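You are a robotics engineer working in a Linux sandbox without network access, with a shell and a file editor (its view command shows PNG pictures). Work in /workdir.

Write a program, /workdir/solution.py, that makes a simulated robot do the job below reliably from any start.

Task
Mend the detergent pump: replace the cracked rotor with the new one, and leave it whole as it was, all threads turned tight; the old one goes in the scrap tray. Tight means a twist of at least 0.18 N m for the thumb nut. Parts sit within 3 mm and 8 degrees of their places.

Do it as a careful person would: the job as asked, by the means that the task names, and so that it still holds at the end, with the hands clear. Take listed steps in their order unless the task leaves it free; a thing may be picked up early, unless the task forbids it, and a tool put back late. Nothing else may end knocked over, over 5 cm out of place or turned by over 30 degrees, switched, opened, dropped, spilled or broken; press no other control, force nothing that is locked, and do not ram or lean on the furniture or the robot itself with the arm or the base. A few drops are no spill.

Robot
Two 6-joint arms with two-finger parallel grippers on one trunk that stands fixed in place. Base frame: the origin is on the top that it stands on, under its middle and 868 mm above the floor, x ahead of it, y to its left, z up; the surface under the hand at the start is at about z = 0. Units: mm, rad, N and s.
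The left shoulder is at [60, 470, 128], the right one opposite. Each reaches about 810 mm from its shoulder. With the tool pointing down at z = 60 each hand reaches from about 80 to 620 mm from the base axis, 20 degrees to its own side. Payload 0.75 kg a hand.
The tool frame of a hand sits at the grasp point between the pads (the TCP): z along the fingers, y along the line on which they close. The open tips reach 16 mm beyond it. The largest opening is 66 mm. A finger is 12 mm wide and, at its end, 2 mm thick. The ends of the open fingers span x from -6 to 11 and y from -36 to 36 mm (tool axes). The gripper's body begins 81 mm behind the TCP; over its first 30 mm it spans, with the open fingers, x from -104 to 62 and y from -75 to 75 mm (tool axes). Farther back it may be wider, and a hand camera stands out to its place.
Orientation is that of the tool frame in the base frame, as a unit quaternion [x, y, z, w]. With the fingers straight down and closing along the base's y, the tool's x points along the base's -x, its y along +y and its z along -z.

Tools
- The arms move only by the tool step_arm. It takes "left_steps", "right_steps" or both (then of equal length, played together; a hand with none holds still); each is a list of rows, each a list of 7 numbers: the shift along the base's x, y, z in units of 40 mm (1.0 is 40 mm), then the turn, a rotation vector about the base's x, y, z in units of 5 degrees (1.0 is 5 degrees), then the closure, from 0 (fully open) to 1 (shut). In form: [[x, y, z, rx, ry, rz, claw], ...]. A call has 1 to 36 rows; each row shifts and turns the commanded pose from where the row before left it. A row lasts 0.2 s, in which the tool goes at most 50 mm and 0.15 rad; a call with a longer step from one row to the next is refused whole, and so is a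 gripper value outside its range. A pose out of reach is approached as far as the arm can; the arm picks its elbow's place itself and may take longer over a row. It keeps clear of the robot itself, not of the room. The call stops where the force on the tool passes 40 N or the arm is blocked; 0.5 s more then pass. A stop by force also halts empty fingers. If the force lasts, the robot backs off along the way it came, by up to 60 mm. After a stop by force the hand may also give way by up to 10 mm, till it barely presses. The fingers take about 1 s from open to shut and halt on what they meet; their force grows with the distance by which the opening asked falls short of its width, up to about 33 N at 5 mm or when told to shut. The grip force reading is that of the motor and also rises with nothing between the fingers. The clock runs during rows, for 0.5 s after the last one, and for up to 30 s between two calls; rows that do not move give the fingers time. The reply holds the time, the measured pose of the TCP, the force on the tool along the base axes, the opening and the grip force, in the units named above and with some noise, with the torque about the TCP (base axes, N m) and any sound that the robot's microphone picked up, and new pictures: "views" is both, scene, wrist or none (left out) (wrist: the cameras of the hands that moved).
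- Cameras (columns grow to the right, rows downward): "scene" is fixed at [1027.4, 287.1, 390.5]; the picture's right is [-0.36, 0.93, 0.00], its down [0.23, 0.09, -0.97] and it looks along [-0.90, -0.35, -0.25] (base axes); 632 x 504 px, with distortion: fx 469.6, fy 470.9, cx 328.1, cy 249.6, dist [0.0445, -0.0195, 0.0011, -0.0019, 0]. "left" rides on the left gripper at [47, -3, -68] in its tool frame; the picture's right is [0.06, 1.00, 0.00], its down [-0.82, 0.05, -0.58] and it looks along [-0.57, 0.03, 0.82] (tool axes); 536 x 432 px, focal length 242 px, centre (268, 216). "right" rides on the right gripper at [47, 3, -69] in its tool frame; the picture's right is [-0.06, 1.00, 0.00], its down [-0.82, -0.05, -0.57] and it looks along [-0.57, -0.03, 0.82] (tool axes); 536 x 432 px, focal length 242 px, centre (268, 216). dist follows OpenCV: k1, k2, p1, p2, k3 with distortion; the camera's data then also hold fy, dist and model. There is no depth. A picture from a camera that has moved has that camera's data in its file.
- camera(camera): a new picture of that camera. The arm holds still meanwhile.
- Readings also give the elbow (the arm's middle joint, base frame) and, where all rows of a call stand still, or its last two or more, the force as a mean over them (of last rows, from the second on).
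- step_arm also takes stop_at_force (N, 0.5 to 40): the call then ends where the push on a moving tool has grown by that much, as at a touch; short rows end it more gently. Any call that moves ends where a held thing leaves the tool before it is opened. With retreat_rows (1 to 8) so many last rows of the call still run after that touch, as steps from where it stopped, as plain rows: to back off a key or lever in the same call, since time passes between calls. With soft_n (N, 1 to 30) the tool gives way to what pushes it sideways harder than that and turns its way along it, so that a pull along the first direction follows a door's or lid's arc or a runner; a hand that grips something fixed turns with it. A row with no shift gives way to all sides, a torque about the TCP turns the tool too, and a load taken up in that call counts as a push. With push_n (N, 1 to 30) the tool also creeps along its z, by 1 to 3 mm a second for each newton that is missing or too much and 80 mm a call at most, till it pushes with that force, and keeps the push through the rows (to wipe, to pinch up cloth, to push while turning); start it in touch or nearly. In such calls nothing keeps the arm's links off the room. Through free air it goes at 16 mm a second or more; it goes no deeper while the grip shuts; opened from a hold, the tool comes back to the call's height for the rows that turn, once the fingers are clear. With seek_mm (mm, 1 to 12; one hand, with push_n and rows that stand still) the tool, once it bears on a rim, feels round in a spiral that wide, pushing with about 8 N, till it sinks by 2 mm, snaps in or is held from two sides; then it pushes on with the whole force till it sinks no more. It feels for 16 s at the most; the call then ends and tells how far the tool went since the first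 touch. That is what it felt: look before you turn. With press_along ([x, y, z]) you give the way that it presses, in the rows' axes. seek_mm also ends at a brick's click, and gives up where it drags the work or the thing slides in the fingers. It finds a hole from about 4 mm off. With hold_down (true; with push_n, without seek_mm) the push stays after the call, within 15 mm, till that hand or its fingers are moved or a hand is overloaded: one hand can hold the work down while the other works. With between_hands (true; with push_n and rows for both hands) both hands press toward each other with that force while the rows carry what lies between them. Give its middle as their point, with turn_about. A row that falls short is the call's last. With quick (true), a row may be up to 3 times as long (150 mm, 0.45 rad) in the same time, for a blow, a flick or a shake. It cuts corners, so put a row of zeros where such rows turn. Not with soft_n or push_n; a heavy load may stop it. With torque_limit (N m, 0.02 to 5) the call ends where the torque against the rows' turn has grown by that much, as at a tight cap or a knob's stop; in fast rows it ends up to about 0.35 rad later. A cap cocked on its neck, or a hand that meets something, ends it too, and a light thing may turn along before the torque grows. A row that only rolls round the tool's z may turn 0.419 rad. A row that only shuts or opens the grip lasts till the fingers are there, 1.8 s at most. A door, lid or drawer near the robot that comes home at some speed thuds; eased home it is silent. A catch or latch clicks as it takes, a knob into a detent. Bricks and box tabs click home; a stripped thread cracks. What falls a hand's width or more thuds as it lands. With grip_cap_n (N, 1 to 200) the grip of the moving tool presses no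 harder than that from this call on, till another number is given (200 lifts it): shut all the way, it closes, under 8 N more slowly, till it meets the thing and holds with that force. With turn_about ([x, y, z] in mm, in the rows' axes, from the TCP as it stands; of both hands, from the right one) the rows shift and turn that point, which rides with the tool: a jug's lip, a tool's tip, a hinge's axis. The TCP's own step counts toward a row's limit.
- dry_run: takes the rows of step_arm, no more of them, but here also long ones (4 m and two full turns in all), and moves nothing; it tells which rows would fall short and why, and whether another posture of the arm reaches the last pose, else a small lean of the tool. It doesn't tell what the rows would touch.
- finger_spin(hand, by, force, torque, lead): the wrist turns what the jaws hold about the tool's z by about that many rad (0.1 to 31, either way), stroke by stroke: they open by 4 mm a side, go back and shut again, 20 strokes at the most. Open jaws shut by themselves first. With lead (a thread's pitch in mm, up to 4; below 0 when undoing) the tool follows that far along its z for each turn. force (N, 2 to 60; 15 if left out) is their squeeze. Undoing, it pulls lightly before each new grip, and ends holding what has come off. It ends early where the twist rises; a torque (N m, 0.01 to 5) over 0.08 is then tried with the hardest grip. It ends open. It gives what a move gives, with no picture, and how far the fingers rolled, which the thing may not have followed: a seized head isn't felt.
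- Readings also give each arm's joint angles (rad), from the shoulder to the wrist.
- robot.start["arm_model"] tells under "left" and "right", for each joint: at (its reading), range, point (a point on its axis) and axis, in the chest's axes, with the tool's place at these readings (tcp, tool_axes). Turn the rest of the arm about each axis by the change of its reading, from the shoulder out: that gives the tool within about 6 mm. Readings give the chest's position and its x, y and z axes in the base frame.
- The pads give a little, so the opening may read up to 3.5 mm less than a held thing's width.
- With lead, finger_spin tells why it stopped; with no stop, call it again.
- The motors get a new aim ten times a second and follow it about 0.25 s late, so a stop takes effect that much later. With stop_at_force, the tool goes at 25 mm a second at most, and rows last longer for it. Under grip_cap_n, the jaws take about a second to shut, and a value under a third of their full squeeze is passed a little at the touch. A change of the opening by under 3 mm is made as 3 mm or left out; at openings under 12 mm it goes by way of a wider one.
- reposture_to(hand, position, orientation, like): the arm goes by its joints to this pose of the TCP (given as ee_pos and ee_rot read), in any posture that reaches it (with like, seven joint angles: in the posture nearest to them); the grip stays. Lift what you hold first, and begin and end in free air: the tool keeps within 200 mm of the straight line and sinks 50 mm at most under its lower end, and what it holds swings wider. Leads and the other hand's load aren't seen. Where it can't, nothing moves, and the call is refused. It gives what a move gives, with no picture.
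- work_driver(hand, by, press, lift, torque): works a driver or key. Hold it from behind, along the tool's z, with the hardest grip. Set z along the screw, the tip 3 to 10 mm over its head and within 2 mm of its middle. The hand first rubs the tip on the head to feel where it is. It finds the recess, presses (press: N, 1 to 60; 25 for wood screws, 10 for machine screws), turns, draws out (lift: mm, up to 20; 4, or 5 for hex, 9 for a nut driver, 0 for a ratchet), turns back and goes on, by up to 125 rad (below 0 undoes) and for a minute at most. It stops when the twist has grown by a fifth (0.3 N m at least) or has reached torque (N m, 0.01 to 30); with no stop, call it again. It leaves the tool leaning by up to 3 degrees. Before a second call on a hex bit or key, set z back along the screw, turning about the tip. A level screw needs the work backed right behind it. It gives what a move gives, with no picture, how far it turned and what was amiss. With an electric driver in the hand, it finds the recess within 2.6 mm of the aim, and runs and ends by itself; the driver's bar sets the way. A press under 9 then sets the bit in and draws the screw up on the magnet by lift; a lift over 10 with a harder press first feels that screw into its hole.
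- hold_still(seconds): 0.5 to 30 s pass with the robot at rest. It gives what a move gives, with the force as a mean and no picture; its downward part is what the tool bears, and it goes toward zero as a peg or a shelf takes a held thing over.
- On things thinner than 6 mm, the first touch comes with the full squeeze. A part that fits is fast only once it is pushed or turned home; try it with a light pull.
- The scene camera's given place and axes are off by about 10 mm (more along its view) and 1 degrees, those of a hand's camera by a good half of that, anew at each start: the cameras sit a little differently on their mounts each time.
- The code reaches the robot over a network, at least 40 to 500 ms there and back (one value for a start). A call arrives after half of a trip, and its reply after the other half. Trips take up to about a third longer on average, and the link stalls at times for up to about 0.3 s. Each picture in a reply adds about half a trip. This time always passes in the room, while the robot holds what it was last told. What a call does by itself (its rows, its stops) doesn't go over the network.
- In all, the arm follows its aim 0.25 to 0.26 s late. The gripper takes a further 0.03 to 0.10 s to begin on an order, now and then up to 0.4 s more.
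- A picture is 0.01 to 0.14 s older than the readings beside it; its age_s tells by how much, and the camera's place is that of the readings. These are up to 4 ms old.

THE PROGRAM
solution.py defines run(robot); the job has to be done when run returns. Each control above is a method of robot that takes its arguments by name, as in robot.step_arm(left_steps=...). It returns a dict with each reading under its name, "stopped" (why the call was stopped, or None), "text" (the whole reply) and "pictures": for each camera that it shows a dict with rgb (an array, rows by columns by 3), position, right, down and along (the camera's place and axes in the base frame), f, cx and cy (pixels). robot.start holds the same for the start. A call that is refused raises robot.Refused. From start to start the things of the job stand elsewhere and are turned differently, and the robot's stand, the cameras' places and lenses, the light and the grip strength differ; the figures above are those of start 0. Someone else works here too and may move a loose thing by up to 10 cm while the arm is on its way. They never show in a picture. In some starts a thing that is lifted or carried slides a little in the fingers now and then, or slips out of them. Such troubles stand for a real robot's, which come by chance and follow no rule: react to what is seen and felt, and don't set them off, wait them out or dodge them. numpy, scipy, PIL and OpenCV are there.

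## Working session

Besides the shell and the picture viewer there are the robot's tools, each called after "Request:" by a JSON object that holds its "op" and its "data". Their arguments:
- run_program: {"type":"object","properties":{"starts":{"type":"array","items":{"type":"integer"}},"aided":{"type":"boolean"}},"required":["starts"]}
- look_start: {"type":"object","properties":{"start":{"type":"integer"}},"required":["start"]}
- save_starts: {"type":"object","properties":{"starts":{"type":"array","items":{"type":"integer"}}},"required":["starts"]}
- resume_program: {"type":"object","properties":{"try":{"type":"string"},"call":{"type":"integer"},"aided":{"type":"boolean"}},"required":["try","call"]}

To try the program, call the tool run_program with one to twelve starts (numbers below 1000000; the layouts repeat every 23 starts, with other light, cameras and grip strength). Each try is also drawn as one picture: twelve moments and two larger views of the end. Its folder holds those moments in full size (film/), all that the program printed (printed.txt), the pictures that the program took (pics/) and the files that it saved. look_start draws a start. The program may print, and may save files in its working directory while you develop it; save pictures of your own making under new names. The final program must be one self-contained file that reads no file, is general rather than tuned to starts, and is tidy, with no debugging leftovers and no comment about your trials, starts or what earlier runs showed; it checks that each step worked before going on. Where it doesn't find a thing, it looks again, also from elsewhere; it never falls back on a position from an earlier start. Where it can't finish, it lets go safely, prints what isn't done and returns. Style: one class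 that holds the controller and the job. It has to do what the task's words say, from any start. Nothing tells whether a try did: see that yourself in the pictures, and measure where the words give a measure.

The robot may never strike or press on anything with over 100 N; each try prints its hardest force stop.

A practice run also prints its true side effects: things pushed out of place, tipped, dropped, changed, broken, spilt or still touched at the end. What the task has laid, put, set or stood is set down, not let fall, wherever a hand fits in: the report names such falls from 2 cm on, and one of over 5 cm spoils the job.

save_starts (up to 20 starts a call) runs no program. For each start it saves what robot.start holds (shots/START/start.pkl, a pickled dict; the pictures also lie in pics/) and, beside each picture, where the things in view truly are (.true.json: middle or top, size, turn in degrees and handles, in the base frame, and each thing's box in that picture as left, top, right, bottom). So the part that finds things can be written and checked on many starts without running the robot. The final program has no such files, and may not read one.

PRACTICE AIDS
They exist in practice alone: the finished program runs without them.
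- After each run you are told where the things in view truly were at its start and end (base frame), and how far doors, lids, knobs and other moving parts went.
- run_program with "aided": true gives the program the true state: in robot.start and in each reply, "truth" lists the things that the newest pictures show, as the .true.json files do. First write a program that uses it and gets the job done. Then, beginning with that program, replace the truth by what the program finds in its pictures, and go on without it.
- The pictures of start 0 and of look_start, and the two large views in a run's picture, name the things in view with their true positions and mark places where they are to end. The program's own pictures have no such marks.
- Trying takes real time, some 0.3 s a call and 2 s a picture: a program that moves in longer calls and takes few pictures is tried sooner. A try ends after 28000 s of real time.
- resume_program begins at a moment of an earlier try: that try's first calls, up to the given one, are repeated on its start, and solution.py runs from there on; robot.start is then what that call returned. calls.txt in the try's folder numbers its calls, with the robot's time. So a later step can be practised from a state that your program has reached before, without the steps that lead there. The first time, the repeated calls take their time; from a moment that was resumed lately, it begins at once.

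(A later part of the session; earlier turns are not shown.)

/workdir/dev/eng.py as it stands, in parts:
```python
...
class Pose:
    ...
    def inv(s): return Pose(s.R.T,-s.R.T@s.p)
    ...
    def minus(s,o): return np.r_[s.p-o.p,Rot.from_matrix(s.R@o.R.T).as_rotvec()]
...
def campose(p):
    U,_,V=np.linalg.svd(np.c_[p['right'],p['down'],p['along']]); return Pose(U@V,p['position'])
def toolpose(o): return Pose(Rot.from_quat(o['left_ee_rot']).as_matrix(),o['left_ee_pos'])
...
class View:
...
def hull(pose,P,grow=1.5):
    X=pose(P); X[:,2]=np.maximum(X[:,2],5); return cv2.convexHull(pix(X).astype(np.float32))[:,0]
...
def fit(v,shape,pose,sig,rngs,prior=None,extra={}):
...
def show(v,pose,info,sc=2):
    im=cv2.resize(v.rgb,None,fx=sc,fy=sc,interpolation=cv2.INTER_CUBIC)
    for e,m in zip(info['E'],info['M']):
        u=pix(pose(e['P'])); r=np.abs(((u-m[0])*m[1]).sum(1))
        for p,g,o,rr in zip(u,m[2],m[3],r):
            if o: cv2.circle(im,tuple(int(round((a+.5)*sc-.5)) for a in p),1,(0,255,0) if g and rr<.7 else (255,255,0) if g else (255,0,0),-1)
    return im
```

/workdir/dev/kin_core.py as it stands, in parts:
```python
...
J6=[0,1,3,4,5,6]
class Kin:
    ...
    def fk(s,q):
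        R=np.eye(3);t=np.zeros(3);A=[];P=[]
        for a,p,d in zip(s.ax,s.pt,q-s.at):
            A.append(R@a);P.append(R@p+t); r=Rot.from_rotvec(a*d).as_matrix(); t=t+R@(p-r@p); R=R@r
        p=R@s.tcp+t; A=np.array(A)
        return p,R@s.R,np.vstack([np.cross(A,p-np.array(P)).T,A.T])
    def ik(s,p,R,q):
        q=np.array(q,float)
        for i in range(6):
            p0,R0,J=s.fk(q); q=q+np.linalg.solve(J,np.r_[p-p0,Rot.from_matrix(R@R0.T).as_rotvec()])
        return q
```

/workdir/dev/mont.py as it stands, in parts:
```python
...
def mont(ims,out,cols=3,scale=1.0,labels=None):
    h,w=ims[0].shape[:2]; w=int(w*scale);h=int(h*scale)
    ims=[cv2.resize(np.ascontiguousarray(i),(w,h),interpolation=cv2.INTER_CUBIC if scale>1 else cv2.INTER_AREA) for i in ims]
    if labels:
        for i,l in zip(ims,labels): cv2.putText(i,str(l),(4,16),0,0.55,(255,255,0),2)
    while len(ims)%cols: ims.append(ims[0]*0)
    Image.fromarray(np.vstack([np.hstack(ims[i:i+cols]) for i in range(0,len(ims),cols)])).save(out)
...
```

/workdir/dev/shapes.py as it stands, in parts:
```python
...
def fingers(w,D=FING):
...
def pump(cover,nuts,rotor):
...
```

```bash
cd /workdir; cat > dev/g3.py <<'E'
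import sys; sys.path.insert(0,'dev')
from shapes import *; from mont import mont; from kin_core import Kin,J6
out={}
for st in(2,6,9,23):
    L=pickle.load(open(f'runs/009_start{st}/log.pkl','rb')); K=Kin(L[0])
    C=Pose(None,[t for t in L[0]['truth'] if t['name']=='pump cover'][0]['centre'][:2]+[0])
    p=L[16]['pictures']['left']; ct0=toolpose(L[15]).inv()*campose(p); ct0.p=np.array([47,-2.8,-68.2])
    pose,info=fit(View(p),fingers(66),ct0.inv(),np.r_[[10]*3,[.01]*3],(35,25,16,10,5,3,2)); ct=pose.inv(); HF=info['H']
    E=Pose(); V=[]; ims=[]
    for i in range(2,29,2):
        p=L[i]['pictures']['left']; o=L[i-1]; tool=toolpose(o); v=View(p)
        hand={'hand':[hull(ct.inv(),P) for P in fingers(o['left_width'])(0)[1]['finger']]}
        best=None
        for k in range(12 if i==2 else 3):
            g=np.random.default_rng(k).normal(size=3)*.04*(k>0)
            p0=(Pose(Rot.from_rotvec(g).as_matrix()@E.R@tool.R,tool.p+E.p)*ct).inv()*C
            r=fit(v,pump(1,(-42,42),1),p0,np.r_[[20]*3,[.06]*3],(20,14,9,5,3,2),extra=hand)
            if best is None or r[1]['good']>best[1]['good']: best=r
        pose,info=best; T=C*pose.inv()*ct.inv(); e=T.minus(tool); E=Pose(T.R@tool.R.T,e[:3])
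        q=np.array(o['left_joint angles'])[J6]
        print(st,i,np.round(e[:3],1),np.round(np.degrees(e[3:]),2),info['good'],info['seen'],q)
        V.append(dict(pose=pose,H=info['H'],q=q,tool=tool,cam=campose(p))); ims.append(show(v,pose,info))
    out[st]=dict(V=V,ct=ct,ct0=ct0,HF=HF,C=C,start=L[0])
pickle.dump(out,open('dev/ba.pkl','wb'))
E
time python3 dev/g3.py
```

```text
2 2 [ 1.4  1.1 -1.2] [1.53 1.93 2.79] 149 187 [ 0.456 -0.063  1.534  0.002  1.662  0.454]
2 4 [ 1.2  3.4 -0.5] [1.08 2.   2.58] 177 206 [ 0.501 -0.124  1.99   0.002  1.285  0.501]
2 6 [ 1.4  3.4 -0.1] [0.62 1.59 2.7 ] 171 189 [ 0.501 -0.138  2.    -0.009  1.29   1.278]
2 8 [ 1.1  3.1 -0.2] [0.88 0.88 2.77] 147 172 [ 0.501 -0.164  2.028 -0.012  1.295  2.066]
2 10 [ 1.5  3.3 -0.5] [2.35 1.49 2.59] 206 226 [ 0.541 -0.14   2.004  0.009  1.295 -1.019]
2 12 [ 1.   3.2 -0.4] [2.38 0.74 2.46] 165 196 [ 0.546 -0.145  2.011  0.009  1.306 -1.801]
2 14 [ 1.2  3.5 -0.3] [1.86 0.27 2.59] 166 205 [ 0.546 -0.162  2.028  0.     1.309 -2.592]
2 16 [0.9 2.7 0.3] [1.71 0.33 2.59] 136 187 [ 4.170e-01  9.100e-02  1.808e+00 -2.000e-03  1.278e+00 -2.723e+00]
2 18 [0.1 1.5 0.2] [2.01 1.65 2.57] 190 254 [ 0.22  -0.229  2.159  0.012  1.236 -1.37 ]
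2 20 [1.2 2.5 0.4] [2.12 1.44 2.52] 87 145 [ 0.412  0.051  1.852  0.01   1.264 -1.168]
2 22 [ 2.4  4.5 -0.5] [1.45 1.89 2.53] 93 177 [ 6.670e-01 -3.330e-01  2.251e+00 -2.000e-03  1.225e+00  6.650e-01]
2 24 [ 2.2  4.2 -0.1] [1.47 1.7  2.64] 159 190 [ 0.691  0.009  1.899 -0.002  1.244  0.688]
2 26 [ 2.5  3.9 -0.9] [1.1  2.78 2.57] 79 138 [ 0.543 -0.12   2.082  0.     1.19   0.538]
2 28 [ 1.7  3.7 -0.5] [1.12 2.08 2.61] 99 148 [ 0.539 -0.122  2.086  0.003  1.187  0.532]
6 2 [0.3 0.6 1.5] [-0.29  0.3  -4.77] 148 168 [ 1.005 -0.208  1.688 -0.005  1.662  1.004]
6 4 [-0.1 -1.4  2.2] [ 0.1   0.34 -4.74] 182 205 [ 1.127 -0.23   2.084 -0.007  1.29   1.129]
6 6 [-0.1 -0.4  1.9] [-0.14  0.15 -4.92] 177 194 [ 1.133 -0.243  2.1   -0.016  1.304  1.918]
6 8 [-0.6  0.1  1.8] [ 0.07  0.18 -4.84] 168 190 [ 1.147 -0.258  2.112 -0.01   1.311  2.714]
6 10 [-0.2 -1.5  1.9] [ 0.18  0.44 -4.92] 176 195 [ 1.164 -0.22   2.084  0.012  1.288 -0.408]
6 12 [-0.1 -0.8  1.8] [-0.05  0.39 -4.97] 171 195 [ 1.182 -0.222  2.082  0.012  1.3   -1.169]
6 14 [-0.3 -1.   2.1] [ 0.03  0.15 -4.94] 163 203 [ 1.182 -0.243  2.098  0.01   1.311 -1.95 ]
6 16 [-0.4 -1.1  1.5] [ 0.05  0.24 -4.95] 126 182 [ 0.922 -0.086  2.014  0.007  1.248 -2.224]
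6 18 [-0.2 -0.7  1.8] [-0.09  0.25 -4.91] 213 255 [ 0.965 -0.503  2.37   0.012  1.272 -0.613]
6 20 [-0.2 -1.4  1.7] [-0.02  0.3  -4.96] 86 149 [ 0.953 -0.119  2.047  0.01   1.225 -0.625]
6 22 [-0.4 -1.2  2.6] [-0.23  0.3  -4.85] 101 190 [ 1.421 -0.283  2.204 -0.01   1.234  1.419]
6 24 [ 0.1 -0.8  2.5] [-0.29  0.44 -4.74] 125 177 [ 1.232 -0.009  1.925 -0.012  1.239  1.234]
6 26 [-0.7 -0.9  1.7] [-0.33 -0.35 -5.04] 58 114 [ 1.18  -0.206  2.168 -0.012  1.189  1.183]
6 28 [-0.2 -0.8  2. ] [-0.38 -0.02 -4.99] 77 120 [ 1.175 -0.206  2.169 -0.01   1.189  1.175]
9 2 [ 4.1 -2.5 -1.6] [ 2.96 -3.26 -2.19] 107 140 [0.763 0.002 1.466 0.    1.677 0.763]
9 4 [ 4.1 -1.6 -1.8] [ 2.31 -3.45 -3.92] 142 167 [ 0.846 -0.044  1.901 -0.002  1.297  0.848]
9 6 [ 4.4 -1.  -1.3] [ 1.93 -3.15 -3.83] 148 175 [ 0.846 -0.065  1.925 -0.009  1.293  1.627]
9 8 [ 4.4 -1.5 -1.6] [ 2.22 -3.14 -3.79] 132 166 [ 0.857 -0.082  1.943 -0.014  1.306  2.428]
9 10 [ 4.1 -2.3 -2. ] [ 2.4  -3.69 -3.81] 173 191 [ 0.88  -0.051  1.906  0.014  1.306 -0.681]
9 12 [ 3.9 -2.  -2.2] [ 2.21 -3.72 -3.7 ] 159 202 [ 0.894 -0.049  1.908  0.01   1.312 -1.456]
9 14 [ 4.1 -1.7 -1.8] [ 2.09 -3.7  -3.86] 150 206 [ 0.894 -0.066  1.925  0.003  1.319 -2.244]
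9 16 [ 3.1 -2.  -1. ] [ 2.41 -3.41 -4.08] 108 182 [ 0.717  0.134  1.747  0.     1.3   -2.428]
9 18 [ 4.   1.1 -1.1] [ 2.79 -3.16 -3.76] 217 255 [ 0.649 -0.246  2.176  0.014  1.23  -0.941]
9 20 [14.8 -1.6  2.8] [ 2.05  1.56 -3.55] 60 165 [ 0.719  0.094  1.798  0.016  1.267 -0.859]
9 22 [ 5.2 -2.8 -1.7] [ 1.69 -3.57 -4.08] 98 182 [ 1.059e+00 -1.780e-01  2.110e+00 -2.000e-03  1.211e+00  1.058e+00]
9 24 [ 3.4 -3.1 -1.6] [ 2.04 -3.54 -3.96] 100 149 [ 0.981  0.131  1.752 -0.002  1.265  0.981]
9 26 [ 0.9 -1.6 -0.6] [ 1.5  -6.99 -6.34] 59 133 [ 0.883 -0.038  1.998 -0.002  1.19   0.883]
9 28 [ 4.5 -1.6 -1.7] [ 1.99 -2.97 -4.19] 105 162 [ 0.883 -0.038  2.    -0.002  1.19   0.88 ]
23 2 [ 1.3  1.3 -0.1] [ 0.55 -0.51  0.35] 157 178 [ 0.867 -0.106  1.593 -0.002  1.669  0.864]
23 4 [1.5 0.6 0.4] [ 0.69 -0.33  0.24] 186 214 [ 0.979 -0.141  2.    -0.007  1.295  0.976]
23 6 [1.  0.7 0.5] [ 0.34 -0.2   0.11] 181 208 [ 0.979 -0.159  2.019 -0.017  1.297  1.768]
23 8 [1.4 1.1 0.1] [ 0.48 -0.46  0.12] 173 190 [ 0.986 -0.175  2.037 -0.014  1.309  2.555]
23 10 [1.3 0.5 0.1] [ 0.57 -0.66  0.06] 210 230 [ 1.007 -0.143  2.004  0.01   1.292 -0.559]
23 12 [ 1.   0.5 -0.1] [ 0.54 -0.83  0.09] 193 220 [ 1.019 -0.145  2.007  0.012  1.295 -1.332]
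23 14 [1.  0.6 0.1] [ 0.34 -0.74  0.04] 161 212 [ 1.021 -0.164  2.026  0.01   1.311 -2.121]
23 16 [0.6 0.5 0.4] [ 0.48 -0.75  0.05] 126 182 [ 0.799  0.023  1.892  0.009  1.262 -2.344]
23 18 [0.9 1.  0.2] [ 0.8  -0.64  0.11] 200 255 [ 0.782 -0.38   2.286  0.012  1.246 -0.808]
23 20 [2.5 2.3 2.5] [ 1.02 -0.95  1.48] 61 136 [ 0.813 -0.01   1.932  0.012  1.237 -0.766]
23 22 [1.9 0.4 0.4] [ 0.52 -0.33  0.14] 110 176 [ 1.229 -0.248  2.173 -0.01   1.218  1.227]
23 24 [1.2 0.2 0.9] [ 0.6  -0.43  0.12] 149 193 [ 1.091  0.052  1.852 -0.01   1.243  1.091]
23 26 [-11.4   2.1   5.6] [ -0.82 -10.99  -0.31] 48 172 [ 1.011 -0.131  2.1   -0.009  1.18   1.011]
23 28 [0.7 0.9 0.1] [ 0.38 -1.66 -0.03] 68 119 [ 1.011 -0.131  2.1   -0.005  1.18   1.009]
real	0m8.098s
user	0m8.220s
sys	0m0.119s
```

```bash
cd /workdir; cat > dev/g4.py <<'E'
import sys; sys.path.insert(0,'dev')
from eng import *; from kin_core import Kin,J6
np.set_printoptions(suppress=True,linewidth=160)
for st in(2,6,9,23):
    L=pickle.load(open(f'runs/009_start{st}/log.pkl','rb')); K=Kin(L[0])
    r0=Rot.from_quat(L[0]['cr']); fix=r0.inv()*Rot.from_quat([0,1,0,0])
    print(st,L[0]['left_ee_rot'],L[0]['arm_model']['left']['range'] if st==2 else '')
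    D=[];T=[];Q=[]
    for i,d in enumerate(L):
        if 'left_ee_pos' not in d: continue
        q=np.array(d['left_joint angles'])[J6]; qc=K.ik(d['cp'],(Rot.from_quat(d['cr'])*fix).as_matrix(),q)
        J=K.fk(q)[2].copy(); J[:3]/=1000; tau=J.T@np.r_[d['left_contact_force'],d['left_ft_torque']]
        if st==6: print(i,d['tag'],np.round((qc-q)*1000).astype(int),np.round(tau,2),np.round((q-Q[-1])*1000).astype(int) if Q else '')
        Q.append(q)
        if d['tag']=='sweep': D.append(qc-q);T.append(tau)
    D=np.array(D);T=np.array(T)
    print('K',[round(-np.polyfit(D[:,j],T[:,j],1)[0]) for j in range(6)],'band',np.round((np.percentile(D,90,0)-np.percentile(D,10,0))*500,1))
E
python3 dev/g4.py
```

```text
2 [0.001, 1.0, 0.004, -0.007] [[-3.05433, 3.05433], [-1.81514, 1.22173], [0.0, 0.0], [0.03491, 3.10669], [-3.05433, 3.05433], [-1.8326, 2.19911], [-3.05433, 3.05433]]
K [19, 31, 51, 33, 18, 4] band [ 6.9 10.1  7.2  4.1  4.8  6. ]
6 [0.001, 1.0, 0.003, -0.008] 
0 start [ -2 -11   9   2 -17   0] [-0.06 -0.1  -0.06 -0.05  0.01  0.02] 
1 go [  3  -3   8  -5 -18   4] [-0.05 -0.05 -0.1  -0.03  0.01 -0.02] [ 738   83  136   -3 -239  740]
3 go [  4  -9   9  -5 -15   7] [-0.17 -0.08 -0.52 -0.11 -0.25 -0.01] [ 122  -22  396   -2 -372  125]
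5 go [  1 -13  10  -1 -16   7] [-0.1  -0.31 -1.09 -0.11 -0.5  -0.05] [  6 -13  16  -9  14 789]
7 go [  3  -9   8  -2 -11  11] [-0.09 -0.03 -0.53 -0.13 -0.34 -0.03] [ 14 -15  12   6   7 796]
9 go [ -2  -2  -7   0 -13  -3] [0.05 0.32 0.59 0.03 0.2  0.03] [   17    38   -28    22   -23 -3122]
11 go [ -4 -10   5   5 -13 -13] [-0.43  0.22 -0.47 -0.24 -0.48  0.06] [  18   -2   -2    0   12 -761]
13 go [ -1  -7   6   2 -12 -13] [-0.28 -0.03 -0.82 -0.12 -0.43  0.07] [   0  -21   16   -2   11 -781]
15 go [ -7   4 -14   2 -11  -4] [-0.21  0.18  0.9  -0.09  0.48  0.03] [-260  157  -84   -3  -63 -274]
17 go [-11  -5  12   2 -13  -7] [-0.09 -0.13 -0.85 -0.11 -0.48 -0.04] [  43 -417  356    5   24 1611]
19 go [-16   4  -9   5 -14 -12] [0.21 0.15 1.08 0.16 0.62 0.02] [ -12  384 -323   -2  -47  -12]
21 go [  2 -12  12  -5 -21  10] [-0.17 -0.22 -0.7  -0.17 -0.35 -0.02] [ 468 -164  157  -20    9 2044]
23 go [-13  -2  -7  -1 -15 -10] [0.12 0.22 0.88 0.09 0.45 0.06] [-189  274 -279   -2    5 -185]
25 go [-15 -12  11  -1 -20 -12] [ 0.02  0.03 -0.6   0.03 -0.34  0.04] [ -52 -197  243    0  -50  -51]
27 go [-10 -12  10  -3 -20  -4] [ 0.01  0.21 -0.62 -0.03 -0.56 -0.02] [-5  0  1  2  0 -8]
29 go [-10 -10  -7  -2 -17  -5] [0.03 0.53 0.64 0.07 0.05 0.02] [  0 -14  -7   0  33   0]
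30 sweep [ -5  -5  -2   0 -19   0] [0.09 0.16 0.38 0.05 0.1  0.01] [0 0 0 3 7 0]
31 sweep [ -3   0   3   3 -19   4] [ 0.04  0.02  0.31 -0.06  0.12 -0.06] [3 0 0 2 5 1]
32 sweep [  2   1   8   1 -17   3] [-0.13 -0.17  0.04 -0.18  0.1  -0.03] [0 4 0 7 3 6]
33 sweep [  2  -1  13   1 -17   5] [-0.28 -0.24 -0.55 -0.22 -0.22 -0.01] [5 7 0 5 6 3]
34 sweep [  0  -1  12   1 -15   6] [ 0.12 -0.04 -0.03  0.05  0.02 -0.04] [7 5 6 5 3 4]
35 sweep [  1   4   9   1 -14   1] [-0.12 -0.29 -0.27 -0.16 -0.   -0.05] [ 4  0  8  5  4 10]
36 sweep [ -6  -3   4  -1 -19  -4] [-0.14  0.03 -0.04 -0.11 -0.04 -0.03] [ 2  2  0 -3  0  0]
37 sweep [ -7  -8  -1  -6 -20  -7] [0.17 0.29 0.37 0.22 0.01 0.08] [-4  0  0  0 -4 -2]
38 sweep [ -7 -13  -5  -4 -21  -4] [-0.03  0.42  0.4   0.06 -0.06  0.04] [-5  0 -1 -7 -5 -8]
39 sweep [ -8 -12  -8  -4 -21  -7] [0.02 0.5  0.59 0.02 0.03 0.01] [-4 -6 -2 -5 -5 -2]
40 sweep [ -6 -14  -6  -7 -20  -7] [-0.04  0.35  0.6   0.05  0.15  0.07] [-7 -3 -7 -2 -6 -5]
41 sweep [-10 -12  -6  -5 -22  -6] [0.13 0.18 0.4  0.15 0.15 0.05] [-1 -7 -5 -7 -3 -6]
42 sweep [ -8 -10  -8  -7 -20  -6] [0.27 0.5  0.72 0.24 0.17 0.03] [-7 -7 -2 -3 -7 -5]
43 sweep [-14 -11  -6   0 -15  -8] [0.14 0.09 0.21 0.16 0.14 0.05] [  0  -4  -7 -13 -10  -3]
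44 sweep [-12 -11  -9  -4 -18  -7] [ 0.28  0.33  0.16  0.22 -0.06  0.03] [-7 -5 -2 -1 -2 -6]
45 sweep [-13 -11  -7   0 -20 -12] [ 0.    0.49  0.35  0.07 -0.08  0.07] [-4 -5 -7 -9 -4  0]
46 sweep [ -9 -14  -5  -5 -22  -2] [0.12 0.39 0.41 0.13 0.04 0.03] [ -9  -2  -7   0  -3 -15]
47 sweep [-13 -14  -9  -1 -20  -7] [0.23 0.33 0.47 0.23 0.11 0.02] [-1 -5 -1 -9 -7  0]
48 sweep [ -6  -9  -2   4 -13  -2] [ 0.19  0.56  0.31  0.08 -0.15 -0.  ] [-2  0 -2  0 -2  0]
49 sweep [ -1  -4   3  -2 -15   3] [-0.19  0.02  0.37 -0.15  0.21  0.01] [ 0  0  0 11  7  0]
50 sweep [ -3   1   8   3 -16   3] [ 0.17 -0.09 -0.15  0.1  -0.05 -0.02] [7 0 0 0 7 5]
51 sweep [  0   4   8   0 -13   6] [ 0.13 -0.18 -0.4   0.02 -0.13 -0.01] [2 2 5 8 2 2]
52 sweep [  3   1  11  -1 -20   8] [ 0.02 -0.17  0.03 -0.03  0.11 -0.01] [ 3  8  2  7 12  3]
53 sweep [  6   4  10  -3 -15  11] [ 0.04 -0.32 -0.72 -0.06 -0.26 -0.07] [2 2 5 7 0 2]
54 sweep [  1   2  10  -2 -15   7] [ 0.12 -0.18 -0.44  0.06 -0.24 -0.02] [10  7  5  4  5  9]
55 sweep [  2   3   8   0 -14   9] [-0.16 -0.57 -0.82 -0.17 -0.18 -0.05] [4 4 7 3 4 3]
56 sweep [  2   3   9   1 -16   5] [ 0.02 -0.23 -0.4  -0.1  -0.15 -0.08] [5 5 4 4 7 9]
57 sweep [  0   3   7   1 -13   7] [-0.13  0.04 -0.18 -0.14 -0.15 -0.05] [7 5 7 5 3 3]
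58 jump [-11   2 -10  -2 -20 -11] [0.09 0.38 1.08 0.12 0.48 0.06] [-14  26 -18 -17 -45  -7]
59 dither [ -2  -5   0  -3 -15   4] [-0.15 -0.01 -0.01 -0.08 -0.01  0.02] [ -9   7 -10   1  -5 -15]
60 jump [  2 -13   6  -4 -12   9] [-0.21 -0.07 -0.27 -0.18 -0.16 -0.06] [  51 -129    0    0  129   50]
61 dither [ -7  -6   3  -4 -19  -3] [-0.04  0.09  0.59 -0.    0.27  0.03] [ 9 -7  3  0  7 12]
62 jump [ -7   3   6  -3 -23  -6] [ 0.12 -0.19 -0.25  0.14  0.02  0.07] [-79  47  -1   0 -54 -76]
63 dither [ -9  -6   1  -3 -19  -2] [0.1  0.25 0.19 0.14 0.02 0.02] [ 2  9  5  0 -4 -4]
64 jump [-12   3  11  -3 -21 -10] [ 0.18 -0.18 -0.23  0.21  0.01  0.05] [-47  26  33   0 -77 -42]
65 dither [ -7  -6   4  -3 -16   0] [-0.09  0.02 -0.23 -0.05 -0.17  0.02] [ -5   9   7   0  -5 -10]
66 jump [  0   2 -11  -3 -11   9] [-0.32  0.13  0.56 -0.24  0.26 -0.03] [  52   47 -141    0   98   50]
67 dither [ -7  -8   2  -2 -13   0] [ 0.09 -0.05 -0.23 -0.   -0.15 -0.04] [  7  10 -13  -1   2   9]
68 jump [  0 -15  13  -2 -19   2] [-0.27 -0.14 -0.73 -0.28 -0.36 -0.03] [  37 -123  138    0  -14   42]
69 dither [ -5  -6   4   0 -17   0] [-0.16 -0.06 -0.17 -0.1  -0.17 -0.02] [ 5 -9  9 -2 -2  2]
K [14, 39, 46, 20, 24, 6] band [6.8 8.3 9.2 3.6 3.5 7.2]
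9 [0.0, 1.0, 0.005, -0.007] 
K [14, 39, 46, 29, 6, 4] band [7.2 9.2 7.2 4.4 3.8 5.8]
23 [0.001, 1.0, 0.003, -0.008] 
K [15, 44, 40, 33, 10, 5] band [6.7 8.7 7.7 2.8 3.4 6.8]
```

```bash
cd /workdir; cat > dev/g5.py <<'E'
import sys; sys.path.insert(0,'dev')
from eng import *; from kin_core import Kin,J6
np.set_printoptions(suppress=True,linewidth=200)
L=pickle.load(open(f'runs/007_start4/log.pkl','rb')); K=Kin(L[0])
r0=Rot.from_quat(L[0]['cr']); fix=r0.inv()*Rot.from_quat([0,1,0,0])
for i,d in enumerate(L[:48]):
    if 'left_ee_pos' not in d: continue
    q=np.array(d['left_joint angles'])[J6]; qc=K.ik(d['cp'],(Rot.from_quat(d['cr'])*fix).as_matrix(),q)
    J=K.fk(q)[2].copy(); J[:3]/=1000; tau=J.T@np.r_[d['left_contact_force'],d['left_ft_torque']]
    print(i,d['tag'],np.round((qc-q)*1000).astype(int),np.round(tau,2),np.round(d['cp']-d['left_ee_pos'],1),d['left_contact_force'],d['left_ft_torque'],d['left_width'],q[5])
print(np.round(J,2)); print(L[20]['text'])
E
python3 dev/g5.py
```

```text
0 start [ -1 -13  12   2 -17  -1] [ 0.02  0.18  0.03 -0.   -0.09  0.  ] [0. 0. 0.] [0.5, -0.2, -0.4] [0.02, 0.01, 0.0] 66.1 0.243
1 go [ 10   3 -13  -4 -18  12] [ 0.17  0.32  0.72  0.06  0.32 -0.04] [ 2.2 -7.5  2.7] [-1.2, 1.0, -0.9] [0.01, 0.01, -0.04] 41.9 0.942
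2 go [ 10   9   2  -4 -21  12] [ 0.15 -0.5  -0.49  0.09 -0.01 -0.02] [-0.1 -4.1 -3.3] [-0.1, -0.5, 1.6] [0.04, 0.07, -0.02] 41.9 0.942
3 go [ 10   6   1  -4 -19  12] [-0.17 -0.65 -0.69 -0.11 -0.1  -0.02] [-0.1 -3.9 -2.5] [0.8, -0.2, 1.9] [0.04, 0.02, -0.02] 41.9 0.942
4 fix [  9   3 -11   3 -18   8] [-0.12 -0.05  0.83 -0.09  0.56 -0.05] [ 1.3 -8.5  1.8] [-1.3, 2.6, 0.4] [-0.02, 0.01, -0.05] 41.9 0.946
5 fix [  8  -1 -10   1 -20   3] [-0.16  0.29  0.86 -0.14  0.43 -0.02] [ 1.7 -8.   3.2] [-0.8, 2.0, -0.6] [0.03, -0.03, -0.02] 41.9 0.946
6 fix [  7  -6  -5   0 -23   2] [-0.22  0.21  0.75 -0.08  0.4   0.03] [ 1.9 -6.7  3.4] [-0.7, 1.9, -0.4] [0.0, 0.01, 0.03] 41.9 0.944
8 roll [  4   0 -11  -1 -13   3] [-0.15 -0.16  1.2   0.07  0.81 -0.07] [ 2.7 -5.5  2.6] [-2.1, 4.0, 0.6] [-0.22, 0.15, -0.07] 24.8 -2.861
9 roll [  1   1 -10   2 -15  15] [ 0.09  0.92  1.66 -0.01  0.69 -0.05] [ 3.1 -5.5  2.9] [-1.9, 2.5, -2.1] [0.05, 0.04, -0.05] 24.8 2.848
10 pull [  1 -24 -19   2  -3   5] [-0.18  7.04  4.36 -0.05 -0.77  0.01] [ 3.5 -6.3 13.8] [2.2, -2.3, -20.1] [-0.11, 0.01, 0.01] 24.7 2.859
11 back [  1  -6   9   0 -49   4] [ 0.02 -1.96  1.21  0.    2.01 -0.04] [ 3.5 -6.2 -0.1] [-5.0, 7.2, 6.8] [0.17, 0.17, -0.04] 24.3 2.859
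12 roll [  4  -1  -6   1 -13   1] [-0.22  0.17  0.71 -0.22  0.32  0.06] [ 1.4 -4.7  2.4] [-0.8, 1.9, -0.5] [0.04, -0.18, 0.06] 24.8 -2.857
13 roll [ 0  0 -8  0 -9 18] [ 0.22  0.68  0.33 -0.07 -0.14 -0.1 ] [ 2.4 -3.9  2.5] [0.1, -0.7, -2.0] [0.04, -0.09, -0.1] 24.7 2.843
14 pull [  3 -24 -14  -1  -2  10] [-0.15  6.16  3.7  -0.13 -0.77 -0.02] [ 2.7 -4.2 12.6] [2.2, -2.3, -17.6] [-0.09, -0.06, -0.02] 24.8 2.852
15 back [  3  -4  13  -3 -44   9] [-0.44 -1.64  0.29 -0.22  1.21 -0.03] [ 2.8 -4.3 -1.7] [-1.8, 4.8, 5.5] [0.16, 0.16, -0.03] 24.5 2.852
16 roll [  4   0  -6   1 -12   3] [-0.58 -0.21  0.19 -0.1   0.14  0.03] [ 1.1 -4.5  1.8] [0.5, 1.9, 0.4] [-0.19, 0.09, 0.03] 24.5 -2.854
17 roll [  1   2  -9  -1 -11  23] [-0.06  1.18  1.38 -0.18  0.31 -0.05] [ 2.7 -4.3  2. ] [-0.7, 1.5, -3.2] [0.04, -0.1, -0.05] 24.5 2.84
18 pull [  3 -21 -20  -1   6  10] [-0.3   6.13  4.   -0.22 -0.53 -0.04] [ 2.8 -5.  13.6] [2.0, -1.2, -17.4] [-0.08, -0.04, -0.04] 24.7 2.854
19 back [  3   0   4  -1 -34   9] [-0.54 -2.36  0.16 -0.19  1.55  0.02] [ 2.9 -5.  -0.5] [-2.5, 6.0, 7.8] [0.2, 0.22, 0.02] 24.5 2.854
20 roll [  6  -1  -2  -3 -18   6] [-0.18 -0.01  0.92 -0.13  0.63  0.01] [ 1.2 -4.5  1.2] [-1.4, 2.8, 0.3] [0.03, -0.02, 0.01] 24.5 -2.857
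21 roll [  1   0  -6   0 -13  18] [-0.25  1.27  1.02 -0.13  0.04 -0.05] [ 2.6 -4.1  1.4] [0.6, 0.6, -3.5] [-0.03, 0.05, -0.05] 24.3 2.848
22 pull [  1 -20 -18   0   4   6] [-0.61  6.15  3.4  -0.28 -0.96  0.01] [ 3.  -4.8 12.9] [3.8, -2.5, -17.6] [-0.11, -0.01, 0.01] 24.7 2.861
23 back [  1  -3  10   0 -43   5] [-0.34 -2.92  0.31 -0.13  1.92  0.  ] [ 3.1 -4.9 -1.3] [-4.0, 7.3, 9.4] [0.19, 0.19, 0.0] 24.3 2.861
24 roll [  2   0  -2   1 -22   0] [ 0.09 -0.18  0.72  0.04  0.63 -0.05] [ 1.8 -4.8  0.5] [-1.7, 2.2, 0.9] [0.03, 0.09, -0.05] 24.8 -2.855
25 roll [  0   3  -6   0 -16   7] [-0.16  0.45  1.03 -0.15  0.4  -0.08] [ 2.9 -4.3  0.6] [-0.8, 2.3, -1.3] [-0.07, -0.03, -0.08] 24.8 2.854
26 pull [  1 -16 -20   0   3   6] [-0.62  5.79  3.11 -0.34 -1.06 -0.06] [ 3.2 -5.2 11.6] [4.0, -2.4, -16.9] [-0.2, -0.06, -0.06] 24.8 2.855
28 back [  1   3   6   0 -40   6] [-0.4  -2.06 -0.29 -0.18  1.05 -0.04] [ 3.2 -5.4 -2.7] [-1.4, 4.1, 6.6] [0.15, 0.18, -0.04] 24.5 2.855
29 roll [  6   1  -1  -1 -22   4] [ 0.01  0.2   1.04 -0.09  0.7   0.01] [ 1.7 -4.9 -0.4] [-1.7, 2.3, 0.0] [0.16, 0.0, 0.01] 24.5 -2.859
30 roll [  1   3  -5  -1 -18  22] [-0.04  1.1   0.92 -0.22  0.03 -0.07] [ 2.9 -4.5  0.2] [0.1, 0.4, -3.1] [0.06, -0.13, -0.07] 24.5 2.843
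31 pull [  5 -19 -15  -5  -4  10] [-0.24  6.19  4.03 -0.19 -0.61 -0.03] [ 3.  -5.4 11. ] [1.9, -1.4, -17.7] [-0.12, -0.07, -0.03] 24.5 2.855
33 back [  5   0  13  -5 -48   6] [ 0.12 -2.76  0.22  0.13  1.79  0.02] [ 3.  -5.4 -3.1] [-4.7, 6.0, 8.8] [0.18, 0.2, 0.01] 24.3 2.859
34 roll [  4   2  -1   1 -17   2] [-0.49 -0.27  0.28 -0.29  0.24 -0.  ] [ 0.9 -3.9 -0.5] [0.1, 2.2, 0.6] [-0.05, -0.09, 0.0] 24.3 -2.857
35 roll [  0   4  -3   0 -15  18] [-0.09  2.12  1.74 -0.1   0.01 -0.01] [ 2.7 -3.4 -0.1] [0.0, 0.5, -6.1] [-0.06, -0.08, -0.01] 24.3 2.845
36 pull [  1 -15 -19   0   4   8] [ 0.09  5.88  2.74 -0.03 -1.37 -0.06] [ 2.9 -4.3 10.8] [3.3, -4.8, -17.2] [-0.18, -0.11, -0.06] 24.7 2.855
38 back [  1   6   5   0 -38   8] [-0.08 -2.03 -0.72  0.03  0.72 -0.04] [ 3.1 -4.5 -3.4] [-1.3, 2.4, 6.3] [0.09, 0.19, -0.04] 24.3 2.855
39 roll [  4   3  -2  -1 -20   4] [-0.4  -0.08  0.64 -0.07  0.35  0.03] [ 1.4 -4.7  0. ] [-0.6, 2.6, 0.0] [-0.18, 0.02, 0.03] 25.0 -2.857
40 roll [  0   5  -1   0 -24  17] [-0.    0.34  1.02 -0.01  0.51 -0.02] [ 2.8 -4.1 -1.4] [-1.4, 2.1, -0.8] [-0.01, 0.02, -0.02] 25.0 2.848
41 pull [  1 -12   3   0 -25  11] [-0.01  0.34  0.59 -0.05  0.19 -0.05] [ 2.2 -3.2  3.3] [-0.5, 1.0, -1.0] [-0.03, -0.01, -0.05] 25.0 2.854
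43 go [  1 -21   1  -1 -19  12] [ 0.31  0.56  0.61  0.17  0.1  -0.01] [ 1.4 -2.8  7.6] [-1.0, 0.0, -1.6] [-0.03, 0.01, -0.01] 25.0 2.855
44 roll [  0 -19  23  -1 -34  -2] [ 0.02  0.04 -0.46  0.   -0.36  0.01] [-0.2 -0.3  0.7] [0.9, -1.4, -0.1] [-0.01, -0.03, 0.01] 25.0 0.913
45 go [  8  -9   9  -2 -26  17] [-0.03  0.18  0.28  0.03  0.04 -0.02] [-0.7 -3.3  0.6] [-0.2, 0.5, -0.7] [-0.09, 0.01, -0.02] 25.0 0.946
47 go [ -1  -1  -8   0 -14   5] [0.29 0.27 1.21 0.14 0.81 0.05] [ 4.1 -3.4  3.6] [-3.2, 2.6, -0.6] [0.0, -0.01, 0.05] 25.0 0.859
[[-0.36  0.   -0.17 -0.15 -0.13  0.  ]
 [-0.31 -0.    0.19 -0.13  0.15  0.  ]
 [-0.   -0.47 -0.3   0.   -0.   -0.  ]
 [ 0.    0.76  0.76 -0.64  0.76 -0.01]
 [ 0.    0.65  0.65  0.74  0.65  0.02]
 [-1.    0.    0.    0.18 -0.    1.  ]]
t: 50.3
left_ee_pos: [269.7, 175.4, 100.4]
left_ee_rot: [0.949, -0.315, -0.005, 0.013]
left_contact_force: [-1.4, 2.8, 0.3]
left_mean force: [-1.8, 3.03, -0.26]
left_ft_torque: [0.03, -0.02, 0.01]
left_width: 24.5
left_finger_force: 22.8
left_joint angles: [0.937, 0.089, 0.0, 1.899, 0.03, 1.147, -2.857]
left_elbow: [111.0, 401.0, 422.0]
right_ee_pos: [394.5, -470.0, 202.1]
right_ee_rot: [0.002, 1.0, -0.002, -0.01]
right_contact_force: [-0.1, -0.2, 0.2]
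right_mean force: [0.05, -0.04, 0.03]
right_ft_torque: [-0.04, 0.01, 0.01]
right_width: 66.1
right_finger_force: 0.0
right_joint angles: [0.003, -0.065, 0.0, 1.735, -0.005, 1.492, 0.007]
right_elbow: [99.9, -469.9, 431.1]
left joints allow a turn about the tool's z of: [0.175, -5.76]
chest position: [-0.1, -0.1, 128.0]
chest axes: [[1.0, 0.0, 0.0], [0.0, 1.0, 0.0], [0.0, 0.0, 1.0]]
```

```bash
cd /workdir; cat dev/mont.py | head -30; python3 - <<'E'
import pickle,numpy as np,cv2,sys
sys.path.insert(0,'dev')
from mont import mont
def P(run,i): return pickle.load(open(f'runs/{run}/log.pkl','rb'))[i]['pictures']['left']['rgb']
L=pickle.load(open('runs/004_start4/log.pkl','rb'))
print([(i,L[i-1].get('left_ee_pos')) for i,d in enumerate(L) if d['tag']=='pic'])
ims=[L[i]['pictures']['left']['rgb'][:330] for i in (28,30,32)]
L=pickle.load(open('runs/008_start4/log.pkl','rb'))
print([(i,L[i-1].get('left_ee_pos')) for i,d in enumerate(L) if d['tag']=='pic'])
ims+=[L[i]['pictures']['left']['rgb'][:330] for i in (29,37,45,66)]
L=pickle.load(open('runs/007_start4/log.pkl','rb'))
ims+=[L[i]['pictures']['left']['rgb'][:330] for i in (46,55)]
mont(ims,'pics/m.png',3,1.2)
E
```

```text
import sys,pickle,numpy as np,cv2
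from PIL import Image
def mont(ims,out,cols=3,scale=1.0,labels=None):
    h,w=ims[0].shape[:2]; w=int(w*scale);h=int(h*scale)
    ims=[cv2.resize(np.ascontiguousarray(i),(w,h),interpolation=cv2.INTER_CUBIC if scale>1 else cv2.INTER_AREA) for i in ims]
    if labels:
        for i,l in zip(ims,labels): cv2.putText(i,str(l),(4,16),0,0.55,(255,255,0),2)
    while len(ims)%cols: ims.append(ims[0]*0)
    Image.fromarray(np.vstack([np.hstack(ims[i:i+cols]) for i in range(0,len(ims),cols)])).save(out)
def pics(log):
    return [(i,c,p) for i,d in enumerate(log) for c,p in (d.get('pictures') or {}).items()]
if __name__=='__main__':
    log=pickle.load(open(sys.argv[1]+'/log.pkl','rb'))
    P=[(i,c,p) for i,c,p in pics(log) if c=='left']
    if len(sys.argv)>2 and sys.argv[2]!='all':
        sel=eval(sys.argv[2]); P=[q for q in P if q[0] in sel]
    cols=int(sys.argv[3]) if len(sys.argv)>3 else 3
    sc=float(sys.argv[4]) if len(sys.argv)>4 else 1
    mont([p['rgb'] for i,c,p in P],'/workdir/pics/m.png',cols,sc,[f"{i} {log[i]['tag']}" for i,c,p in P])
[(2, [268.6, 222.4, 248.7]), (4, [325.2, 222.7, 196.1]), (6, [272.6, 222.8, 145.8]), (8, [273.2, 221.4, 117.0]), (10, [269.1, 184.6, 113.2]), (12, [268.0, 259.8, 113.9]), (14, [268.6, 261.5, 114.3]), (16, [268.7, 223.9, 113.0]), (18, [268.2, 222.7, 142.5]), (20, [268.1, 222.9, 146.5]), (22, [271.1, 221.9, 146.9]), (24, [268.8, 223.3, 147.8]), (26, [252.5, 64.8, 144.0]), (28, [252.3, 61.7, 60.5]), (30, [249.4, 61.0, 57.7]), (32, [250.2, 63.8, 134.1]), (34, [250.3, 63.6, 135.2]), (35, None)]
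[(2, [266.7, 265.0, 103.5]), (4, [267.6, 265.6, 102.1]), (11, [269.2, 261.4, 139.2]), (18, [272.2, 223.9, 124.4]), (22, [268.0, 221.9, 99.8]), (27, [270.1, 222.9, 77.4]), (29, [267.7, 221.9, 77.8]), (31, [267.7, 223.1, 92.1]), (33, [267.4, 223.6, 104.7]), (35, [268.0, 222.7, 130.3]), (37, [158.2, 193.4, 131.4]), (39, [158.2, 192.2, 36.7]), (41, [158.1, 192.1, 19.2]), (43, [161.5, 191.9, 19.7]), (45, [155.8, 195.4, 54.7]), (47, [156.6, 192.7, 129.2]), (49, [263.5, 222.6, 129.8]), (51, [266.0, 221.6, 129.5]), (55, [269.0, 220.2, 100.1]), (60, [268.4, 222.1, 82.6]), (62, [267.0, 219.7, 83.4]), (64, [265.7, 223.0, 96.1]), (66, [266.3, 225.0, 109.8]), (68, [266.7, 225.8, 133.4]), (70, [306.6, 226.9, 137.7]), (72, [307.1, 225.1, 139.2]), (74, [308.0, 225.3, 139.1]), (75, None)]
```

View /workdir/pics/m.png

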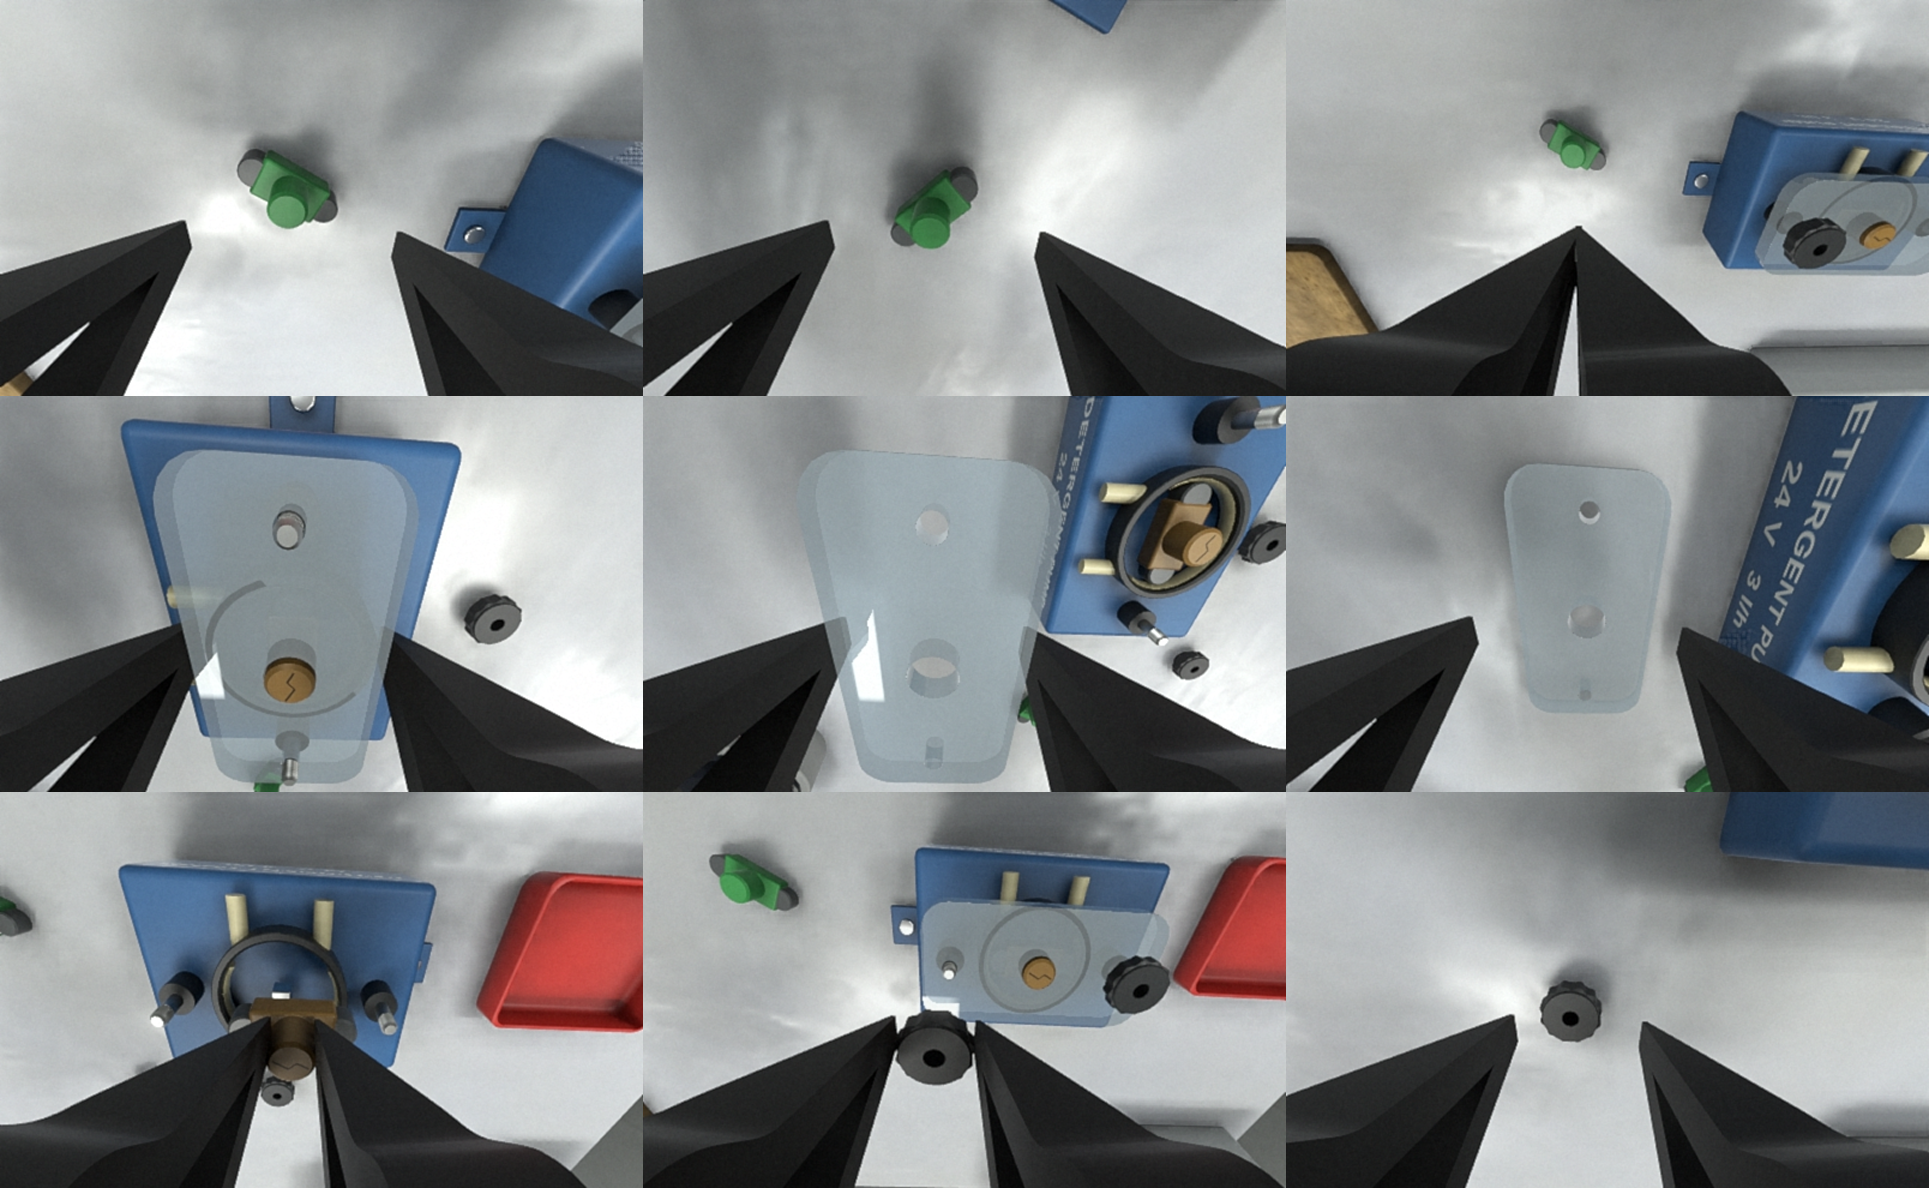

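```bash
cd /workdir; df -h . | tail -1; du -sh runs; python3 - <<'E'
import json,glob,numpy as np,pickle
for st in range(23):
    T={}
    for f in glob.glob(f'shots/{st}/**/*.true.json',recursive=True):
        d=json.load(open(f)); d=d['things'] if isinstance(d,dict) else d
        for t in d:
            if 'centre' in t: T.setdefault(t['name'],t)
    P=np.array(T['pump cover']['centre'][:2]) if 'pump cover' in T else np.zeros(2)
    g=lambda n:(np.array(T[n]['centre'][:2])-P,T[n].get('yaw')) if n in T else None
    near=[(n,(np.array(t['centre'][:2])-P).tolist()) for n,t in T.items() if np.linalg.norm(np.array(t['centre'][:2])-P)<380 and n not in('pump cover','thumb nut','cracked rotor','new rotor','scrap tray','red stop button','green wash button','belt switch','main switch')]
    print(st,P,'rotor',g('new rotor'),'tray',g('scrap tray'),'stop',g('red stop button'),near)
E
ls runs/009_start2 runs/009_start2/pics | head -20; head -c 600 runs/009_start2/calls.txt
```

```text
/dev/vda        252G  1.7G   80G   3% /
196M	runs
0 [220. 220.] rotor (array([ -38., -127.]), -75.0) tray (array([-30., 123.]), -147.0) stop (array([239.,  67.]), None) []
1 [270. 220.] rotor (array([ -60., -236.]), 31.0) tray (array([-64., 119.]), 162.0) stop (array([239.,  67.]), None) []
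2 [320. 320.] rotor (array([  22., -278.]), -177.0) tray (array([  60., -119.]), -175.0) stop (array([239.,  67.]), None) []
3 [320. 220.] rotor (array([ -41., -146.]), -154.0) tray (array([-10., 170.]), -90.0) stop (array([239.,  67.]), None) []
4 [270. 220.] rotor (array([ -20., -160.]), -118.0) tray (array([-10., 170.]), -90.0) stop (array([239.,  67.]), None) []
5 [320. 220.] rotor (array([-101.,  -33.]), 76.0) tray (array([98., 46.]), 177.0) stop (array([239.,  67.]), None) []
6 [170. 220.] rotor (array([ -71., -165.]), -144.0) tray (array([-89.,  49.]), -92.0) stop (array([239.,  67.]), None) []
7 [170. 270.] rotor (array([83., 24.]), -74.0) tray None stop (array([239.,  67.]), None) []
8 [270. 270.] rotor (array([  27., -204.]), -33.0) tray (array([-44., 112.]), -152.0) stop (array([239.,  67.]), None) []
9 [270. 220.] rotor (array([ -89., -118.]), -171.0) tray (array([89., 12.]), 94.0) stop (array([239.,  67.]), None) []
10 [320. 220.] rotor (array([  89., -215.]), -25.0) tray (array([-10., 170.]), -90.0) stop (array([239.,  67.]), None) []
11 [320. 220.] rotor (array([ 168., -135.]), 2.0) tray (array([ 61., 115.]), -53.0) stop (array([239.,  67.]), None) []
12 [270. 220.] rotor (array([   4., -138.]), 93.0) tray (array([-51., 122.]), -99.0) stop (array([239.,  67.]), None) []
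13 [270. 270.] rotor (array([  60., -156.]), 147.0) tray (array([ -57., -127.]), -98.0) stop (array([239.,  67.]), None) []
14 [270. 220.] rotor (array([ -15., -144.]), -23.0) tray (array([-10., 170.]), -90.0) stop (array([239.,  67.]), None) []
15 [270. 220.] rotor (array([   8., -147.]), -179.0) tray (array([-10., 170.]), -90.0) stop (array([239.,  67.]), None) []
16 [270. 220.] rotor (array([ -48., -181.]), -168.0) tray (array([ 26., 141.]), 49.0) stop (array([239.,  67.]), None) []
17 [220. 220.] rotor (array([ 121., -115.]), 167.0) tray (array([-86.,  55.]), 87.0) stop (array([239.,  67.]), None) []
18 [270. 220.] rotor (array([  22., -220.]), -81.0) tray (array([-10., 170.]), -90.0) stop (array([239.,  67.]), None) []
19 [270. 220.] rotor (array([ -44., -269.]), 112.0) tray (array([-53., 120.]), 4.0) stop (array([239.,  67.]), None) []
20 [270. 220.] rotor (array([ -29., -183.]), 78.0) tray (array([-10., 170.]), -90.0) stop (array([239.,  67.]), None) []
21 [270. 220.] rotor (array([ 112., -190.]), 37.0) tray (array([ 10., 132.]), -15.0) stop (array([239.,  67.]), None) []
22 [220. 220.] rotor (array([-79.,  52.]), 150.0) tray (array([ -95., -147.]), -5.0) stop (array([239.,  67.]), None) []
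runs/009_start2:
calls.txt
film
film.png
log.pkl
pics
printed.txt
solution.py

runs/009_start2/pics:
000_left.json
000_left.png
000_right.json
000_right.png
000_scene.json
000_scene.png
002_left.json
002_left.png
004_left.json
004_left.png
1 1.6 s step_arm
2 1.6 s camera
3 3.1 s step_arm
4 3.1 s camera
5 5.1 s step_arm
6 5.2 s camera
7 7.3 s step_arm
8 7.4 s camera
9 12.8 s step_arm
10 12.9 s camera
11 14.9 s step_arm
12 15.0 s camera
13 17.0 s step_arm
14 17.1 s camera
15 18.5 s step_arm
16 18.6 s camera
17 21.8 s step_arm
18 21.9 s camera
19 23.3 s step_arm
20 23.4 s camera
21 26.6 s step_arm
22 26.6 s camera
23 28.1 s step_arm
24 28.1 s camera
25 29.4 s step_arm
26 29.4 s camera
27 31.1 s step_arm
28 31.1 s camera
29 32.1 s step_arm
30 32.9 s step_arm
31 33.7 s step_arm
32 34.5 s step_arm
33 35.2 s step_arm
34 36.0 s step_arm
```

```bash
cd /workdir; python3 - <<'E'
import pickle,numpy as np,cv2,sys
sys.path.insert(0,'dev')
from mont import mont
ims=[]
for st in (0,1,3,5,7,8,10,12):
    S=pickle.load(open(f'shots/{st}/start.pkl','rb')); p=S['pictures']['scene']
    X=np.array(S['left_ee_pos'])+(0,0,70)-p['position']; u=p['cx']+p['f']*X@p['right']/(X@p['along']); v=p['cy']+p['f']*X@p['down']/(X@p['along'])
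    h=int(150*p['f']/(X@p['along']))
    ims.append(cv2.resize(cv2.getRectSubPix(p['rgb'],(2*h,2*h),(u,v)),(400,400),interpolation=cv2.INTER_CUBIC))
mont(ims,'pics/m.png',4,1)
E
```

```text
(no output)
```

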